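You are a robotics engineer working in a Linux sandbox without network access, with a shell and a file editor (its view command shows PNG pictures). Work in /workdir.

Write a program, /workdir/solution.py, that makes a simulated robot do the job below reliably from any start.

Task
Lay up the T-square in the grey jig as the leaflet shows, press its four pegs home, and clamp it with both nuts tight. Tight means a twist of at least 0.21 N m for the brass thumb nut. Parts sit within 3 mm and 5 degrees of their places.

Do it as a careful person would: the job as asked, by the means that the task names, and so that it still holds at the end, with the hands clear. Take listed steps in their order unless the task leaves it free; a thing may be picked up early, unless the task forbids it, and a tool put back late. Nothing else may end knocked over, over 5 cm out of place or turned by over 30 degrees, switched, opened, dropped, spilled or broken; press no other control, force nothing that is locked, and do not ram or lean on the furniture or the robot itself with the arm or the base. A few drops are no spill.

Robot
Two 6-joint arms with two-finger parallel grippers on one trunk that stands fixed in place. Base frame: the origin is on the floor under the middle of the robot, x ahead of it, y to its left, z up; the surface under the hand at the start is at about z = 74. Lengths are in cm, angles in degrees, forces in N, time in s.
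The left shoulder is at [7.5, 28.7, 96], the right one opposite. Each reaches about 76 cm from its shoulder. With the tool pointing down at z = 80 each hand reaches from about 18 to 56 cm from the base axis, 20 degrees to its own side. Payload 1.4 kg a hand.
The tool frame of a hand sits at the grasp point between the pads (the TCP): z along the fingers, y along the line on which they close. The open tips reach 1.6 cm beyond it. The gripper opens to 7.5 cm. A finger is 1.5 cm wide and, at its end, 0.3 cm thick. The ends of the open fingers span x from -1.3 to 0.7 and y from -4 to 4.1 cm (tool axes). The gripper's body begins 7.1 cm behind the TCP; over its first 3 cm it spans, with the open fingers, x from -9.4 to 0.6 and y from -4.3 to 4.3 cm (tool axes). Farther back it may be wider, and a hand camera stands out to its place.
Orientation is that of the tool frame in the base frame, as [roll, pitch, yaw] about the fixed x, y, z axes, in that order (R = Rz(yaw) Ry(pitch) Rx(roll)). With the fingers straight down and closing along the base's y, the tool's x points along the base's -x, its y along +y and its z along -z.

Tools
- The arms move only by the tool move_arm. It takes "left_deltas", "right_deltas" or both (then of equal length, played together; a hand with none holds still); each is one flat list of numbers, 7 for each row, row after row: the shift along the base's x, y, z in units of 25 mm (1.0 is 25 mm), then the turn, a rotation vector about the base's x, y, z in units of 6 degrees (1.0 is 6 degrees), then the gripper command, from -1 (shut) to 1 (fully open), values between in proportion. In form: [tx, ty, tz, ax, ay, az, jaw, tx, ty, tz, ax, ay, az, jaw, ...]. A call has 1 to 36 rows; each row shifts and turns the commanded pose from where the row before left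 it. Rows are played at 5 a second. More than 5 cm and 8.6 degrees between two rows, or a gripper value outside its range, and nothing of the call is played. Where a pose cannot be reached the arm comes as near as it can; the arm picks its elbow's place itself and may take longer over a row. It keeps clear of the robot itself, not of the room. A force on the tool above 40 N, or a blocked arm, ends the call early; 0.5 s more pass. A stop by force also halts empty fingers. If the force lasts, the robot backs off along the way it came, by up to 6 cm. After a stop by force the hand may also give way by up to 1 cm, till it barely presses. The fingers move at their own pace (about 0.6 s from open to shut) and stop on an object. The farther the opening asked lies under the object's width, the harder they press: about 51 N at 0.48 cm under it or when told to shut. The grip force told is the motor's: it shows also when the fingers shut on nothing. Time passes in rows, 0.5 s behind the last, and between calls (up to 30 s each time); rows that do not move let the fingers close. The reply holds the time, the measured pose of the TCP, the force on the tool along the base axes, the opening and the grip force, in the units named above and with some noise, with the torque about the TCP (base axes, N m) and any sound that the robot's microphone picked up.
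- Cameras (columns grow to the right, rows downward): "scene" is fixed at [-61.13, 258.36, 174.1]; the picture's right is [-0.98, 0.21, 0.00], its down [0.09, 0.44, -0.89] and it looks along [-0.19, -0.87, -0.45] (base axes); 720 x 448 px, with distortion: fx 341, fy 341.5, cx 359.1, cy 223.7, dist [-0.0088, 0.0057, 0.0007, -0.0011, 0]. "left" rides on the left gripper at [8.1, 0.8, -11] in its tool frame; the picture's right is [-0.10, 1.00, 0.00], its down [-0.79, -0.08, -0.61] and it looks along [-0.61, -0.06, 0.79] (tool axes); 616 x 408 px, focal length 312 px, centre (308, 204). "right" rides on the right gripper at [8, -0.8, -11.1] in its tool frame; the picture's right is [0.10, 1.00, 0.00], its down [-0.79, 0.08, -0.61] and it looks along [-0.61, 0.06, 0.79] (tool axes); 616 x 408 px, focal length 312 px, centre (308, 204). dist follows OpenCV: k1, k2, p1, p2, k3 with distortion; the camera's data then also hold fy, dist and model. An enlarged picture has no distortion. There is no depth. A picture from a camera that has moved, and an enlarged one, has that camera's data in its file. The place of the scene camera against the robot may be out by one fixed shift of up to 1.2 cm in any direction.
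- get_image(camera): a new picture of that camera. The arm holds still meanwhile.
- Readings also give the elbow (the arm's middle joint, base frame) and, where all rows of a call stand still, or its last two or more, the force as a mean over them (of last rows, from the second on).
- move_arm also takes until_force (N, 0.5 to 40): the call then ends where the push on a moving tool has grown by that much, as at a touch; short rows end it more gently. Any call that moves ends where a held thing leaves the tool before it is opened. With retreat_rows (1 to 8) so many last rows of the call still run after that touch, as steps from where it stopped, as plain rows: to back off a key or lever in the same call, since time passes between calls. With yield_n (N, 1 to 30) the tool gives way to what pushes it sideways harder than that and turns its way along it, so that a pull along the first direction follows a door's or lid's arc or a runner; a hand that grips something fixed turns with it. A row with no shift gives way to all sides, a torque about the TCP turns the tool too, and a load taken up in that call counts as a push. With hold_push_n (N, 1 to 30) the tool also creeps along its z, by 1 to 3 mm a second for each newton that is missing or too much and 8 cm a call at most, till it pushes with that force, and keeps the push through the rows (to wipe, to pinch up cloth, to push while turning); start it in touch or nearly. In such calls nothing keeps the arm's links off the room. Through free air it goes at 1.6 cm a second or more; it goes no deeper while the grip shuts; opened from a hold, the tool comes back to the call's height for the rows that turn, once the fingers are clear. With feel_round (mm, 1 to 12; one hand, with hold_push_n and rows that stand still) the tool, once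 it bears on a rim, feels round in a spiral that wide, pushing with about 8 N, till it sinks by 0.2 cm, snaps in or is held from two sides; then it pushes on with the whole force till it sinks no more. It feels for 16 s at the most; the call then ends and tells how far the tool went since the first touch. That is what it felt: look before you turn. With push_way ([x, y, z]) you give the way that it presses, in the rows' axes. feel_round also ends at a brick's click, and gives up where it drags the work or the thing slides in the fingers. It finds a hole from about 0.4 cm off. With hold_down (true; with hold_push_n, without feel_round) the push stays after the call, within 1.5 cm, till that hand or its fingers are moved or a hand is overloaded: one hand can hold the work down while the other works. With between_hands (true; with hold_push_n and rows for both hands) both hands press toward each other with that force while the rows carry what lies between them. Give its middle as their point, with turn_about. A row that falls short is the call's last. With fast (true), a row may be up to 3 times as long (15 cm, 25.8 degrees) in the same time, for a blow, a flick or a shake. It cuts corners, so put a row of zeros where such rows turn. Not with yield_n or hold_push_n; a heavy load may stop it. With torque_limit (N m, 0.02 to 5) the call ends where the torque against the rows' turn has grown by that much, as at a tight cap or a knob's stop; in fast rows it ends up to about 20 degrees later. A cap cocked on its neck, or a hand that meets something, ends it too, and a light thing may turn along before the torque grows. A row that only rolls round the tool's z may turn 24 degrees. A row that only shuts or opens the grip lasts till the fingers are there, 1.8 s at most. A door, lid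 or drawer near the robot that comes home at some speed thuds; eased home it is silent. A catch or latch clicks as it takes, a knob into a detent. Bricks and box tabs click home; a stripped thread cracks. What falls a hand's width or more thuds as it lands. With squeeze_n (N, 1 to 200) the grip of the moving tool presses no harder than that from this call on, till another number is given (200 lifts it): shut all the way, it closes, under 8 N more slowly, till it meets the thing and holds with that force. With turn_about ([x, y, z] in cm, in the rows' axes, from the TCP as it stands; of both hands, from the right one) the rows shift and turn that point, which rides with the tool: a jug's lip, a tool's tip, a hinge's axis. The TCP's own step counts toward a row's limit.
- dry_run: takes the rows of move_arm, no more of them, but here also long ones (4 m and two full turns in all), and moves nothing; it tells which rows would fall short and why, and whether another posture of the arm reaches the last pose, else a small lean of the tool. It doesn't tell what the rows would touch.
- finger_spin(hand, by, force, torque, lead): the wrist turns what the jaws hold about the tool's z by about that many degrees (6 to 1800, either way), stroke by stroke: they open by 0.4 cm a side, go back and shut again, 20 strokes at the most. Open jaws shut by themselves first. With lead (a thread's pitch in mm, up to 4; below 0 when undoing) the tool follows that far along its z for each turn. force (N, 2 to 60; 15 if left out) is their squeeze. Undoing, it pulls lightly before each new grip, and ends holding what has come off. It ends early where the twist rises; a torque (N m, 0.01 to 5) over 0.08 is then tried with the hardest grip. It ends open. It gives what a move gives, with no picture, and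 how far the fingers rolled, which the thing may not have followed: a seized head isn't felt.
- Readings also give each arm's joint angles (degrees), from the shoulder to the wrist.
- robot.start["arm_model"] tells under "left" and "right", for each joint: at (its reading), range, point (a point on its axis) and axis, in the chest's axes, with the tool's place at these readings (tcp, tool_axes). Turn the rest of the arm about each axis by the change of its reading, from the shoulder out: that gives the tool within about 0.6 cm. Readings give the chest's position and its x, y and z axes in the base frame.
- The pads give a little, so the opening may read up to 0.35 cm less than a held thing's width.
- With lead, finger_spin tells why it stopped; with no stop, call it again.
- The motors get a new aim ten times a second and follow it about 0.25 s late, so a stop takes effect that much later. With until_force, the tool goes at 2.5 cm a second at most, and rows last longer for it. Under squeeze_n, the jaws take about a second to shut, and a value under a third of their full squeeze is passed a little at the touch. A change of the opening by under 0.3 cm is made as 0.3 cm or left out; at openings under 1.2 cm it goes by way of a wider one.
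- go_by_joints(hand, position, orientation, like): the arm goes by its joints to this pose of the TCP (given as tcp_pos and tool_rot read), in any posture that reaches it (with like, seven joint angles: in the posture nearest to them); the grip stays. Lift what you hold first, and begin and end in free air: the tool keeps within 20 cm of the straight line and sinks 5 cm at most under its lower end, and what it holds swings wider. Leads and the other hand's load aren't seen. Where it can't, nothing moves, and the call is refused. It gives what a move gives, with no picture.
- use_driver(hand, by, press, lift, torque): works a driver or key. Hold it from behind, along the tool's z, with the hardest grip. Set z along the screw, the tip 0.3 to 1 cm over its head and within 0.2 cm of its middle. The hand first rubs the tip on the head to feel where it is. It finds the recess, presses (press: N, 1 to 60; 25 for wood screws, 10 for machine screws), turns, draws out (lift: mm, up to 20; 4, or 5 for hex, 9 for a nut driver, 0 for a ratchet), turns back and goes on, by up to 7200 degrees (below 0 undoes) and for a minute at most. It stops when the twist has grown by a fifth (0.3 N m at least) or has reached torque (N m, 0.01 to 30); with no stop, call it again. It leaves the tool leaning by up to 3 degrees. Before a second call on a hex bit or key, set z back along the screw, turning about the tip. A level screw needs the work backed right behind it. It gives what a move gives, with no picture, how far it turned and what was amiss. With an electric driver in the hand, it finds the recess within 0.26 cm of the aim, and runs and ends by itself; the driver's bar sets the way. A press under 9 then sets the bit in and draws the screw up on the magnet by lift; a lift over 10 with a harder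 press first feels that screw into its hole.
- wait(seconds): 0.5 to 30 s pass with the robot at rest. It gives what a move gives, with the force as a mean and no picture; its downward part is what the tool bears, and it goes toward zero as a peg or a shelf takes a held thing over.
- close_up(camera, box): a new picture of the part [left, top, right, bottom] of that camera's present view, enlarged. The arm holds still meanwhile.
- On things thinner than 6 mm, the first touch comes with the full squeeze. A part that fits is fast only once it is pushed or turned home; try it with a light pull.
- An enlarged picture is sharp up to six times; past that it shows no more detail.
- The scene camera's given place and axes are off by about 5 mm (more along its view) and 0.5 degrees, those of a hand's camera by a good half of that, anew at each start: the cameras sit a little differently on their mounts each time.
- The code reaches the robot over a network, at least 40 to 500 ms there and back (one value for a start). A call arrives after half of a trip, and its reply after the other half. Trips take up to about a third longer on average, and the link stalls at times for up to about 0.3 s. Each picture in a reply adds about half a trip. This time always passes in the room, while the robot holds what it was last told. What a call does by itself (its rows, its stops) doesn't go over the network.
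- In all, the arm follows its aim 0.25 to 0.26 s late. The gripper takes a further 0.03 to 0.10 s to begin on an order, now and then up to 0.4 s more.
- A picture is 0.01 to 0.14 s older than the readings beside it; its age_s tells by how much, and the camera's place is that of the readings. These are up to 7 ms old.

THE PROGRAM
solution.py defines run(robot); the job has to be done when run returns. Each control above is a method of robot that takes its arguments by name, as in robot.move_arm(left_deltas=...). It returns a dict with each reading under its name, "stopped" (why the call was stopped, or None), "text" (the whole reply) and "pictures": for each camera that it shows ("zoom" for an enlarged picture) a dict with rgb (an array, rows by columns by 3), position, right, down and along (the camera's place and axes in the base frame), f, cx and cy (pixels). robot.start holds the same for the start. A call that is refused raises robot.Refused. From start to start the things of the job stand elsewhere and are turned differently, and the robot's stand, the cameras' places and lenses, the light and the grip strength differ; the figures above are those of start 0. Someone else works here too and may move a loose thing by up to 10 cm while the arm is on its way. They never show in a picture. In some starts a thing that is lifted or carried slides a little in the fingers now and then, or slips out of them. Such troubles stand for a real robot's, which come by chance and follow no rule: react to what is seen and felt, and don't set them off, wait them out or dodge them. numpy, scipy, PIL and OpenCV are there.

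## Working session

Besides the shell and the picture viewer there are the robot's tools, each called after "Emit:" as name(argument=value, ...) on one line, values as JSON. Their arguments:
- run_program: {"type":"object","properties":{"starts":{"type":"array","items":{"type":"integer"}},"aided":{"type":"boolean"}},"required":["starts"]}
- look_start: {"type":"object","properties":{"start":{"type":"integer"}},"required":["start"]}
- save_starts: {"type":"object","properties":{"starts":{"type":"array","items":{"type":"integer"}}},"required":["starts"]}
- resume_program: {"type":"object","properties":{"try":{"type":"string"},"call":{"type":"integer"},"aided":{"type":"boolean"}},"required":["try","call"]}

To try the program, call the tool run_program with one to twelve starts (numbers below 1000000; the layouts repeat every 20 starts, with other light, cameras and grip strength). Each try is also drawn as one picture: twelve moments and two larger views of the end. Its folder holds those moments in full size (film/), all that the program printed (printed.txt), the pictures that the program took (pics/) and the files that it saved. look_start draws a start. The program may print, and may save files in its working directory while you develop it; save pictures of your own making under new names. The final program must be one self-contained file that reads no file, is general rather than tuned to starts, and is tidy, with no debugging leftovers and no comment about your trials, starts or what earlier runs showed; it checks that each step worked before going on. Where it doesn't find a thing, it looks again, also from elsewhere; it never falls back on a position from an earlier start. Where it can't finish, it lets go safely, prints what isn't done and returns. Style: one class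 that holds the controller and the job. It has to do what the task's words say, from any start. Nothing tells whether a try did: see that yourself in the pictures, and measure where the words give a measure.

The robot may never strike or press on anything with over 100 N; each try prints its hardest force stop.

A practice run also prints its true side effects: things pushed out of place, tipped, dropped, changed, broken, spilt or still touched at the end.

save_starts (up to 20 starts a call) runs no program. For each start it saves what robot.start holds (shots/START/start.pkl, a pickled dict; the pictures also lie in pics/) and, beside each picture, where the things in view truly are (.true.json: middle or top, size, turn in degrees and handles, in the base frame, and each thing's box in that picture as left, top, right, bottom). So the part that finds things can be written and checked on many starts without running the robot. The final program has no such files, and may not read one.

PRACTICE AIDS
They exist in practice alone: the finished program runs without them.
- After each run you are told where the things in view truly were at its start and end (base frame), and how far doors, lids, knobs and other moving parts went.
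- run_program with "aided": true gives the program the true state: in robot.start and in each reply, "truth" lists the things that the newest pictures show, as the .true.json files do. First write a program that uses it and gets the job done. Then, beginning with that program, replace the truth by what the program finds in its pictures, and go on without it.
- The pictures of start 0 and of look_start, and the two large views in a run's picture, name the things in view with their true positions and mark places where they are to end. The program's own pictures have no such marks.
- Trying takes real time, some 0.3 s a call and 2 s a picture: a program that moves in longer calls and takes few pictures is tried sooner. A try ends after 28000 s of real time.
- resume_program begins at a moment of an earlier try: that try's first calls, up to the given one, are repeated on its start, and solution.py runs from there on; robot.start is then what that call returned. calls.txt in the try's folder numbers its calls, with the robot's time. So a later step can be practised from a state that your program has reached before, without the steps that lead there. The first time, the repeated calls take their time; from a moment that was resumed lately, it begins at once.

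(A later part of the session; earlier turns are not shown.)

```bash
cd /workdir && ls -la . src runs | head -100
```

```text
.:
total 66668
drwxr-xr-x  8 agent agent     4096 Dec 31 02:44 .
drwxr-xr-x 22 root  root      4096 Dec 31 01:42 ..
-rw-r--r--  1 agent agent   228953 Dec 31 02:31 cal.pkl
-rw-r--r--  1 agent agent      935 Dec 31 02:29 dev.py
-rw-r--r--  1 agent agent      436 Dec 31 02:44 devhook.py
-rw-r--r--  1 agent agent      401 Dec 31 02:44 exp.py
-rw-r--r--  1 agent agent      714 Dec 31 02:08 fing.pkl
-rw-r--r--  1 agent agent     1574 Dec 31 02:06 jigfit.pkl
-rw-r--r--  1 agent agent     1962 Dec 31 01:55 kin.py
-rw-r--r--  1 agent agent     2127 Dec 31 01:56 lib0.py
-rw-r--r--  1 agent agent     1667 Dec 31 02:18 lib1.py
-rw-r--r--  1 agent agent     1892 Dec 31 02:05 meas.py
-rw-r--r--  1 agent agent     4839 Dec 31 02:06 meas2.py
-rw-r--r--  1 agent agent     3824 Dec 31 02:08 meas3.py
-rw-r--r--  1 agent agent       51 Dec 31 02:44 mk.sh
drwxr-xr-x  2 agent agent     4096 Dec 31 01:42 pics
-rw-r--r--  1 agent agent      783 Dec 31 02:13 plot.py
drwxr-xr-x 21 agent agent     4096 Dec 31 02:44 runs
-rw-r--r--  1 agent agent 67865745 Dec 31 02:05 sets.pkl
drwxr-xr-x 22 agent agent     4096 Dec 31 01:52 shots
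-rw-r--r--  1 agent agent      816 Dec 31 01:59 show.py
-rw-r--r--  1 agent agent    36430 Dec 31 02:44 solution.py
drwxr-xr-x  2 agent agent     4096 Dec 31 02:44 src
drwxr-xr-x  3 agent agent     4096 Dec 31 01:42 start0
-rw-r--r--  1 agent agent     1185 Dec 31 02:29 t1.py
-rw-r--r--  1 agent agent     1792 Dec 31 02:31 t2.py
-rw-r--r--  1 agent agent     2794 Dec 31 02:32 t3.py
-rw-r--r--  1 agent agent     1763 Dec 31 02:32 t4.py
-rw-r--r--  1 agent agent     1352 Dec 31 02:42 t5.py
drwxr-xr-x  2 agent agent     4096 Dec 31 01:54 v
-rw-r--r--  1 agent agent     7778 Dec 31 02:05 vis.py

runs:
total 84
drwxr-xr-x 21 agent agent 4096 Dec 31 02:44 .
drwxr-xr-x  8 agent agent 4096 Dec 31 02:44 ..
drwxr-xr-x  3 agent agent 4096 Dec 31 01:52 002_start1
drwxr-xr-x  4 agent agent 4096 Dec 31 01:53 003_start7
drwxr-xr-x  4 agent agent 4096 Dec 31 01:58 004_start7
drwxr-xr-x  4 agent agent 4096 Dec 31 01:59 005_start7
drwxr-xr-x  4 agent agent 4096 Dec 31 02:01 006_start7
drwxr-xr-x  4 agent agent 4096 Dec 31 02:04 007_start7
drwxr-xr-x  4 agent agent 4096 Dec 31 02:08 008_start7
drwxr-xr-x  4 agent agent 4096 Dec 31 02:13 009_start1
drwxr-xr-x  4 agent agent 4096 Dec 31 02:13 009_start2
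drwxr-xr-x  4 agent agent 4096 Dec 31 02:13 009_start7
drwxr-xr-x  4 agent agent 4096 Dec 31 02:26 010_start3
drwxr-xr-x  4 agent agent 4096 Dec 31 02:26 010_start4
drwxr-xr-x  4 agent agent 4096 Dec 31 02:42 011_start5
drwxr-xr-x  4 agent agent 4096 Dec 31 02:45 012_start11
drwxr-xr-x  4 agent agent 4096 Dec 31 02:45 012_start14
drwxr-xr-x  4 agent agent 4096 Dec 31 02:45 012_start15
drwxr-xr-x  4 agent agent 4096 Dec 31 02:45 012_start18
drwxr-xr-x  4 agent agent 4096 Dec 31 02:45 012_start6
drwxr-xr-x  4 agent agent 4096 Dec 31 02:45 012_start7

src:
total 52
drwxr-xr-x 2 agent agent  4096 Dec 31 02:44 .
drwxr-xr-x 8 agent agent  4096 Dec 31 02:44 ..
-rw-r--r-- 1 agent agent  2229 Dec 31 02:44 a_geom.py
-rw-r--r-- 1 agent agent  7109 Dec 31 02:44 b_shapes.py
-rw-r--r-- 1 agent agent 10643 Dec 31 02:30 c_vision.py
-rw-r--r-- 1 agent agent  2893 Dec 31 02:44 d_arm.py
-rw-r--r-- 1 agent agent  9848 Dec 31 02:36 e_ctrl.py
-rw-r--r-- 1 agent agent  2871 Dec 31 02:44 f_survey.py
```

```bash
cd /workdir && for f in src/a_geom.py src/b_shapes.py src/c_vision.py; do echo "#### $f"; cat $f; done
```

```text
#### src/a_geom.py
"""Lays up the T-square in its jig, presses the four pegs home and clamps it with both nuts.

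Lengths are in cm and angles in degrees, except inside twists (radians). A pose is a 4 x 4 matrix.
"""
import itertools
from types import SimpleNamespace as Record

import cv2
import numpy as np
from numpy.linalg import inv, norm
from scipy.optimize import least_squares
from scipy.spatial import ConvexHull
from scipy.spatial.transform import Rotation

X, Y, Z = np.eye(3)


# ---------------------------------------------------------------- poses

def pose(place=(0, 0, 0), axes=np.eye(3)):
    matrix = np.eye(4)
    matrix[:3, :3], matrix[:3, 3] = axes, place
    return matrix


def twist(vector):
    """The pose made of a shift and a rotation vector."""
    return pose(vector[:3], cv2.Rodrigues(np.array(vector[3:], float))[0])


def untwist(matrix):
    return np.r_[matrix[:3, 3], Rotation.from_matrix(matrix[:3, :3]).as_rotvec()]


def shift(x=0.0, y=0.0, z=0.0):
    return pose((x, y, z))


def turn(axis, degrees):
    return twist(np.r_[0, 0, 0, axis * np.radians(degrees)])


def flat(x, y, z, yaw=0.0):
    return shift(x, y, z) @ turn(Z, yaw)


def pointing(place, heading, tilt):
    """A tool at this place, its fingers raised from straight down by tilt toward heading."""
    return flat(*place, heading) @ turn(Y, 180 - tilt)


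def apply(matrix, points):
    return np.asarray(points, float) @ matrix[:3, :3].T + matrix[:3, 3]


def gap(goal, start):
    """The shift and the rotation vector, in base axes, that lead from one pose to another."""
    return np.r_[goal[:3, 3] - start[:3, 3], untwist(goal @ inv(start))[3:]]


def yaw_of(matrix):
    return np.degrees(np.arctan2(matrix[1, 0] - matrix[0, 1], matrix[0, 0] + matrix[1, 1]))


def lean_of(matrix):
    return np.degrees(np.arccos(np.clip(matrix[2, 2], -1, 1)))


def wrap(degrees, period=360):
    return (degrees + period / 2) % period - period / 2


def unit(vectors):
    return vectors / (norm(vectors, axis=-1, keepdims=True) + 1e-12)


def grid(*axes):
    return np.stack(np.meshgrid(*axes, indexing="ij"), -1).reshape(-1, len(axes))


def span(reach, step):
    count = int(round(reach / step))
    return np.arange(-count, count + 1) * step

#### src/b_shapes.py

# ---------------------------------------------------------------- shapes
# A shape is a set of convex solids, which hide what lies behind them, and of edge points. An edge
# point is a row: place, direction, the normals of its two faces, and a radius. A radius above
# zero marks the outline of a round rod, which depends on where it is seen from.

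def solid(corners):
    corners = np.array(corners, float).reshape(-1, 3)
    planes = np.unique(ConvexHull(corners).equations.round(6), axis=0)
    return Record(solids=[(corners, planes)], edges=np.zeros((0, 13)))


def join(*shapes):
    return Record(solids=[one for shape in shapes for one in shape.solids],
                  edges=np.vstack([shape.edges for shape in shapes]))


def line(start, end, face_a, face_b, step):
    start, end = np.array(start, float), np.array(end, float)
    count = int(round(norm(end - start) / step))
    rows = [np.r_[start + (end - start) * (i + 0.5) / count, unit(end - start), face_a, face_b, 0]
            for i in range(count)]
    return Record(solids=[], edges=np.array(rows).reshape(-1, 13))


def prism(rings, step, uprights=True):
    """A convex solid through level rings of corners, lowest first, each counter-clockwise."""
    rings = np.array(rings, float)
    ahead = np.roll(rings, -1, 1)
    sides = unit(np.cross((ahead - rings)[:-1], np.diff(rings, axis=0)))
    faces = [[-Z] * rings.shape[1], *sides, [Z] * rings.shape[1]]
    parts = [solid(rings)]
    for k, i in np.ndindex(rings.shape[:2]):
        parts.append(line(rings[k, i], ahead[k, i], faces[k][i], faces[k + 1][i], step))
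        if uprights and k < len(sides):
            parts.append(line(rings[k, i], rings[k + 1, i], sides[k, i - 1], sides[k, i], step))
    return join(*parts)


def block(xs, ys, zs, step, bevel=0.0):
    (x0, x1), (y0, y1) = sorted(xs), sorted(ys)
    levels = [(zs[0], 0), (zs[1] - 1.5 * bevel, 0)] + [(zs[1], bevel)] * (bevel > 0)
    return prism([[(x0 + b, y0 + b, z), (x1 - b, y0 + b, z), (x1 - b, y1 - b, z), (x0 + b, y1 - b, z)]
                  for z, b in levels], step)


def ring(x, y, z, radius, count):
    angles = np.arange(count) * 2 * np.pi / count
    return np.c_[x + radius * np.cos(angles), y + radius * np.sin(angles), np.full(count, z)]


def rim(x, y, z, radius, count=14, face=Z):
    """A level circle, such as the mouth of a hole."""
    along = np.cross(Z, ring(0, 0, 0, 1, count))
    faces = np.tile(np.r_[face, face, 0], (count, 1))
    return Record(solids=[], edges=np.c_[ring(x, y, z, radius, count), along, faces])


def rod(x, y, zs, radius, step):
    """An upright round rod."""
    rows = [np.r_[x, y, z, side * Z, np.zeros(6), radius]
            for z in np.arange(zs[0] + step / 2, zs[1], step) for side in (1, -1)]
    body = solid([ring(x, y, z, 0.98 * radius, 12) for z in zs])
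    return Record(solids=body.solids, edges=np.array(rows))


def cone(zs, radii):
    """A short round taper, with its two rims."""
    return prism([ring(0, 0, z, radius, 14) for z, radius in zip(zs, radii)], 0.13, uprights=False)


def strip(length, width, height, holes, radius):
    """A drilled strip of wood along x, with its origin in the middle of its underside."""
    body = block((-length / 2, length / 2), (-width / 2, width / 2), (0, height), 0.3)
    return join(body, *[rim(x, y, height, r) for (x, y), r in zip(holes, np.resize(radius, len(holes)))])


# The jig's origin is under the middle of its plate; x runs along the head, y from tail to head.
PLATE, BED, FENCE = 1.8, 2.6, 4.4
HEAD, TAIL, STUD, STUD_TOP = 11.5, -12.0, 9.8, 7.1
BORES = (-4.75, -1.05, 1.05, 4.75)
TABLE, BOARD, BATTEN = 74.0, 0.9, 0.9


def jig_shape():
    up = (PLATE, FENCE)
    parts = [block((-11.4, 11.4), (-16, 16), (0, PLATE), 0.8),
             block((-7.64, 7.64), (HEAD - 1.5, HEAD + 1.5), (PLATE, BED), 0.5),
             block((-0.9, 0.9), (HEAD + 1.94, HEAD + 2.74), up, 0.3, 0.15),
             block((-1.9, 1.9), (TAIL - 1.5, TAIL + 1.5), (PLATE, 3.55), 0.4)]
    for a in (1, -1):
        parts += [block((a * 7.64, a * 8.44), (HEAD - 2.74, HEAD + 2.74), up, 0.3, 0.15),
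                  block((a * 6.2, a * 7.64), (HEAD + 1.94, HEAD + 2.74), up, 0.3, 0.15),
                  block((a * 6.2, a * 7.64), (HEAD - 1.94, HEAD - 2.74), up, 0.3, 0.15),
                  block((a * 1.94, a * 2.74), (TAIL - 1.5, TAIL + 1.5), up, 0.3, 0.15),
                  rod(a * STUD, HEAD, (PLATE, STUD_TOP - 0.15), 0.39, 0.25),
                  rim(a * STUD, HEAD, STUD_TOP, 0.3, 10)]
    return join(*parts)


def make_part(kind):
    """A loose part: its shape, size, holes, and the turn after which it looks the same."""
    bores = [(x, 0) for x in BORES]
    size, holes, period = {
        "dark cheek": ((15.2, 3.8, 0.95), bores, 180), "red cheek": ((15.2, 3.8, 0.6), bores, 180),
        "stem": ((28, 3.8, 0.5), [(12.1, 1.05), (12.1, -1.05)], 360), "filler": ((5.7, 3.8, 0.5), [(0, 0)], 180),
        "bar": ((22.4, 3, 1.2), bores + [(-STUD, 0), (STUD, 0)], 180),
        "peg": ((0.77, 0.77, 2.9), [], 5), "nut": ((2.9, 2.9, 1.5), [(0, 0)], 30)}[kind]
    if kind == "peg":
        shape = join(rod(0, 0, (0.25, 2.65), 0.385, 0.1), cone((0, 0.25), (0.28, 0.385)), cone((2.65, 2.9), (0.385, 0.28)))
        shape.edges = shape.edges[(shape.edges[:, 12] > 0) | (np.abs(shape.edges[:, 2] - 1.45) > 1.3)]
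    elif kind == "nut":
        head = [apply(turn(Z, 15), ring(0, 0, z, 1.5, 12)) for z in (0.5, 1.5)]
        shape = join(prism(head, 0.26, uprights=False), rim(0, 0, 1.5, 0.425), rod(0, 0, (0, 0.5), 0.8, 0.17))
    else:
        shape = strip(*size, holes, [0.555] * 4 + [0.46] * 2 if kind == "bar" else 0.415)
    return Record(kind=kind, shape=shape, size=size, holes=holes, period=period, pose=None, laid=False)


def socket_shape():
    """The little block that a peg stands in."""
    return join(block((-0.95, 0.95), (-0.95, 0.95), (0, 1), 0.15), rim(0, 0, 1, 0.44))


def finger_edges(width):
    """The finger edges that a hand's own camera sees, in the tool frame."""
    parts = []
    for a in (1, -1):
        y = a * width / 2
        for start, end, step in [((0.47, y, 1.6), (-0.46, y, 1.6), 0.12),
                                 ((-0.75, y, 1.4), (-3.03, y + a * 0.07, -1.4), 0.18),
                                 ((0.68, y + a * 0.337, 1.3), (0.885, y + a * 0.615, -1.09), 0.2),
                                 ((0.92, y + a * 0.696, -1.52), (1.132, y + a * 1.564, -4), 0.11),
                                 ((0.656, y + a * 0.03, 1.6), (0.656, y + a * 0.13, 1.6), 0.05)]:
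            parts.append(line(start, end, X, X, step))
    return join(*parts)


def gripper_shape(width):
    """The fingers and the gripper's body as solids, in the tool frame."""
    parts = [solid(grid((-9.4, 0.6), (-4.6, 4.6), (-12, -7.1)))]
    for a in (1, -1):
        cuts = [(1.6, -0.6, 0.66, 0.3), (-1.4, -3.05, 0.92, 0.65), (-4, -5.2, 1.15, 1.6), (-6, -6.9, 1.3, 2.5)]
        faces = [grid((back, front), (a * width / 2, a * (width / 2 + thick)), [z]) for z, back, front, thick in cuts]
        parts += [solid(faces[:2]), solid(faces[1:])]
    return join(*parts)

#### src/c_vision.py

# ---------------------------------------------------------------- seeing
# A thing is a record with a shape and a pose. A shot is a record with a camera's pose and its
# views: the whole picture first, then any enlarged parts of it.

def make_view(picture):
    """A picture as brightness and two colour contrasts, all logarithmic, with its lens."""
    red, green, blue = np.log(picture["rgb"].astype(np.float32) + 25).transpose(2, 0, 1)
    colour = cv2.GaussianBlur(np.dstack([1.5 * (red - blue), 0.9 * (red + blue - 2 * green)]), (0, 0), 0.8)
    return Record(image=np.dstack([(red + green + blue) / 3, colour]), focal=picture["f"],
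                  centre=np.array([picture["cx"], picture["cy"]]))


def camera_of(picture):
    axes = np.array([picture["right"], picture["down"], picture["along"]]).T
    return pose(picture["position"], Rotation.from_matrix(axes).as_matrix())


def pixels(view, points):
    return view.centre + view.focal * points[..., :2] / np.maximum(points[..., 2:], 0.5)


def in_frame(view, where, margin=4):
    return ((where > margin) & (where < np.array(view.image.shape[1::-1]) - 1 - margin)).all(-1)


def sample(image, where):
    flat_list = where.reshape(-1, 2).astype(np.float32)
    padded = np.pad(flat_list, ((0, -len(flat_list) % 1024), (0, 0))).reshape(-1, 1024, 2)
    values = cv2.remap(image, padded, None, cv2.INTER_LINEAR)
    return values.reshape(-1, *image.shape[2:])[:len(flat_list)].reshape(where.shape[:-1] + image.shape[2:])


def hidden(thing, eye, points, grow=-0.02):
    """Which points lie behind or in the thing, grown by so much, as seen from eye."""
    local = apply(inv(thing.pose), np.vstack([eye, points]))
    covered = np.zeros(len(points), bool)
    for _, planes in thing.shape.solids:
        heights = local @ planes[:, :3].T + planes[:, 3] - grow
        a, b = heights[0], heights[1:]
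        crossing = a / np.where(np.abs(a - b) < 1e-9, 1e-9, a - b)
        enters = np.where((a > 0) & (b <= 0), crossing, 0).max(1)
        leaves = np.where((a <= 0) & (b > 0), crossing, 1).min(1)
        covered |= (enters < leaves) & ~((a > 0) & (b > 0)).any(1)
    return covered


def outline(thing, eye, others=()):
    """The places and directions of the thing's edge points that can be seen from eye."""
    rows, axes = thing.shape.edges, thing.pose[:3, :3]
    points, along = apply(thing.pose, rows[:, :3]), rows[:, 3:6] @ axes.T
    back = unit(eye - points)
    facing = np.maximum((back @ axes * rows[:, 6:9]).sum(1), (back @ axes * rows[:, 9:12]).sum(1))
    points = points + unit(np.cross(along, back)) * rows[:, 12:]
    seen = (facing > 0.08) | (rows[:, 12] > 0)
    seen[seen] = ~hidden(thing, eye, points[seen])
    for other in others:
        if other is not thing and seen.any():
            seen[seen] = ~hidden(other, eye, points[seen], getattr(other, "blur", -0.02))
    return points[seen], along[seen]


def find_edges(view, where, along, reach):
    """How far across each expected edge the likeliest real one lies (pixels), and how sure that is."""
    across = along[:, ::-1] * (-1, 1)
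    steps = span(np.ceil(2.5 * reach + 3), 0.5)
    spots = where[:, None] + steps[:, None] * across[:, None]
    shade = sum(sample(view.image, spots + k * along[:, None]) for k in (-1.5, 0, 1.5)) / 3
    slope = norm(shade[:, 5:-3] + shade[:, 6:-2] + shade[:, 7:-1] / 2
                 - shade[:, 3:-5] - shade[:, 2:-6] - shade[:, 1:-7] / 2, axis=2) / 2.5
    left, middle, right, steps = slope[:, :-2], slope[:, 1:-1], slope[:, 2:], steps[5:-5]
    sure = ((middle >= left) & (middle > right)) * middle ** 2 / (middle ** 2 + 0.08 ** 2)
    sure = sure * np.exp(-0.5 * (steps / reach) ** 2)
    best = np.arange(len(where)), (sure * np.sqrt(middle)).argmax(1)
    between = np.clip(0.5 * (left - right) / np.minimum(left - 2 * middle + right, -1e-9), -0.5, 0.5)
    return steps[best[1]] + 0.5 * between[best], sure[best]


def align(shots, things, others, pivot, spread, reaches, start=np.eye(4)):
    """The move of the things, as one body, that lays their edges on those in the shots.

    The move is expected to be within spread (three shifts, three turns) in the pivot's frame.
    reaches gives each round's search distance in pixels. Returns the move, the share of edge
    points that were met, and the move's covariance in the pivot's frame.
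    """
    prior = np.diag(1 / np.r_[spread[:3], np.radians(spread[3:])] ** 2)
    seen = []
    for shot in shots:
        eye = apply(inv(start), shot.camera[:3, 3])
        screens = [Record(**{**vars(other), "pose": inv(start) @ other.pose}) for other in others
                   if not any(other is thing for thing in things)]
        points, along = map(np.vstack, zip(*[outline(thing, eye, screens + list(things)) for thing in things]))
        seen.append((shot, apply(inv(pivot), points), along @ pivot[:3, :3]))
    move = inv(pivot) @ start @ pivot
    for reach in reaches:
        normal, pull, met = prior.copy(), -prior @ untwist(move), [np.zeros(5)]
        for shot, points, along in seen:
            to_camera = inv(shot.camera) @ pivot @ move
            ahead, tangent = apply(to_camera, points), along @ to_camera[:3, :3].T
            left_over = ahead[:, 2] > 2
            for view in shot.views[::-1]:
                where = pixels(view, ahead)
                use = left_over & in_frame(view, where)
                left_over = left_over & ~use
                if not use.any():
                    continue
                ray, depth = ahead[use, :2] / ahead[use, 2:], ahead[use, 2:]
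                way = unit(tangent[use, :2] - ray * tangent[use, 2:])
                miss, sure = find_edges(view, where[use], way, reach * (view.focal / shot.views[0].focal) ** 0.5)
                across = way[:, ::-1] * (-1, 1)
                rate = view.focal / depth * np.c_[across, -(across * ray).sum(1)] @ to_camera[:3, :3]
                rate = np.c_[rate, np.cross(points[use], rate)]
                normal += rate.T @ (rate * sure[:, None]) / 4
                pull += rate.T @ (sure * miss) / 4
                met.append(sure)
        move = move @ twist(np.linalg.solve(normal, pull))
    return pivot @ move @ inv(pivot), np.concatenate(met).mean(), inv(normal)


def cover(shot, view, things):
    """The part of the view that these things fill, as a mask."""
    mask = np.zeros(view.image.shape[:2], np.uint8)
    for thing in things:
        for corners, _ in thing.shape.solids:
            ahead = apply(inv(shot.camera) @ thing.pose, corners)
            if ahead[:, 2].max() > 2:
                cv2.fillConvexPoly(mask, cv2.convexHull(pixels(view, ahead).round().astype(np.int32)), 1)
    return cv2.dilate(mask, np.ones((7, 7), np.uint8)) > 0


def edge_field(view, masked, blur):
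    """Edge strength times the cosine and sine of twice the edge's angle, for each pixel."""
    image = cv2.GaussianBlur(view.image, (0, 0), 0.7)
    dx, dy = cv2.Sobel(image, cv2.CV_32F, 1, 0) / 4, cv2.Sobel(image, cv2.CV_32F, 0, 1) / 4
    xx, xy, yy = (dx * dx).sum(2), (dx * dy).sum(2), (dy * dy).sum(2)
    field = np.dstack([yy - xx, -2 * xy]) / (xx + yy + 0.15 ** 2)[..., None] * ~masked[..., None]
    return cv2.GaussianBlur(field.astype(np.float32), (0, 0), blur)


def scan(shot, view, field, points, along, shifts):
    """How well edge points agree with an edge field after each of these shifts."""
    axes = shot.camera[:3, :3]
    ahead = (apply(inv(shot.camera), points)[:, None] + shifts @ axes).astype(np.float32)
    tangent = (along @ axes).astype(np.float32)[:, None]
    ray = ahead[..., :2] / np.maximum(ahead[..., 2:], 0.5)
    u, v = (tangent[..., :2] - ray * tangent[..., 2:]).transpose(2, 0, 1)
    found = sample(field, view.centre.astype(np.float32) + np.float32(view.focal) * ray)
    return ((found[..., 0] * (u * u - v * v) + found[..., 1] * 2 * u * v) / (u * u + v * v + 1e-6)).mean(0)


def thin(points, along, count):
    keep = np.unique(np.linspace(0, len(points) - 1, count).astype(int)) if len(points) else []
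    return points[keep], along[keep]


def jig_by_colour(shot, screens, floor):
    """Rough poses of the jig, from its blue fences and grey plate among the warm wood."""
    view = shot.views[0]
    warmth, free = view.image[..., 1], ~cover(shot, view, screens)
    grey = np.median(np.append(warmth[free & (warmth < 0.35)], 0))
    blue = (1 + np.tanh((grey - 0.3 - warmth) / 0.08)) * free
    cool = np.tanh((grey + 0.3 - warmth) / 0.15) * free
    fences = [grid((-8.04, 8.04), HEAD + span(2.4, 0.8), (3.2, 4.2)), grid((-6.8, 6.8), HEAD + span(2.3, 2.3)[::2], (3.2, 4.2)),
              grid((-0.5, 0.5), [HEAD + 2.3], (3.2, 4.2)), grid((-2.34, 2.34), TAIL + span(1, 1), (3.2, 4.2))]
    border = [grid((-10.6, 10.6), span(15, 3), [PLATE]), grid(span(9, 3), (-15.2, 15.2), [PLATE])]
    around = [grid((-13, 13), span(15, 3), [PLATE]), grid(span(9, 3), (-17.6, 17.6), [PLATE]),
              grid(span(4, 1), [HEAD], [BED]), grid(span(1, 1), [TAIL], [3.55])]
    tests = [(blue, np.vstack(fences)), (cool, np.vstack(border)), (-cool, np.vstack(around))]

    def scores(tests, poses, blur):
        to_camera = inv(shot.camera) @ poses
        return sum(sample(cv2.GaussianBlur(image.astype(np.float32), (0, 0), blur), pixels(
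            view, points @ to_camera[:, :3, :3].transpose(0, 2, 1) + to_camera[:, None, :3, 3])).mean(1)
            for image, points in tests)

    def stack(places, turns):
        poses = np.tile(np.eye(4), (len(places), 1, 1))
        poses[:, :3, 3], poses[:, :3, :3] = places, Rotation.from_rotvec(turns).as_matrix()
        return poses

    tries = grid(np.arange(34, 76, 1.5), span(36, 1.5), [floor], [0], [0], np.radians(np.arange(0, 360, 10)))
    wide = [(cv2.dilate(blue, np.ones((13, 13))), tests[0][1])] + tests[1:]
    marks = np.concatenate([scores(wide, stack(part[:, :3], part[:, 3:]), 5) for part in np.array_split(tries, 10)])
    rough, random = [], np.random.default_rng(0)
    for _ in range(3):
        best = tries[marks.argmax()]
        marks[(norm(tries[:, :2] - best[:2], axis=1) < 5) & (np.cos(tries[:, 5] - best[5]) > 0.9)] = -9
        base, mean, scatter = twist(best), np.zeros(6), np.diag([1.5, 1.5, 1.5, 0.06, 0.06, 0.1]) ** 2
        for blur in np.geomspace(6, 1.5, 14):
            draws = random.multivariate_normal(mean, 1.5 * scatter, 400)
            merit = scores(tests, base @ stack(draws[:, :3], draws[:, 3:]), blur) - 0.02 * norm(draws[:, 2:5] / (2, 0.08, 0.08), axis=1) ** 2
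            elite = draws[np.argsort(merit)[-60:]]
            mean, scatter = elite.mean(0), np.cov(elite.T)
        rough.append(base @ twist(mean))
    return rough
```

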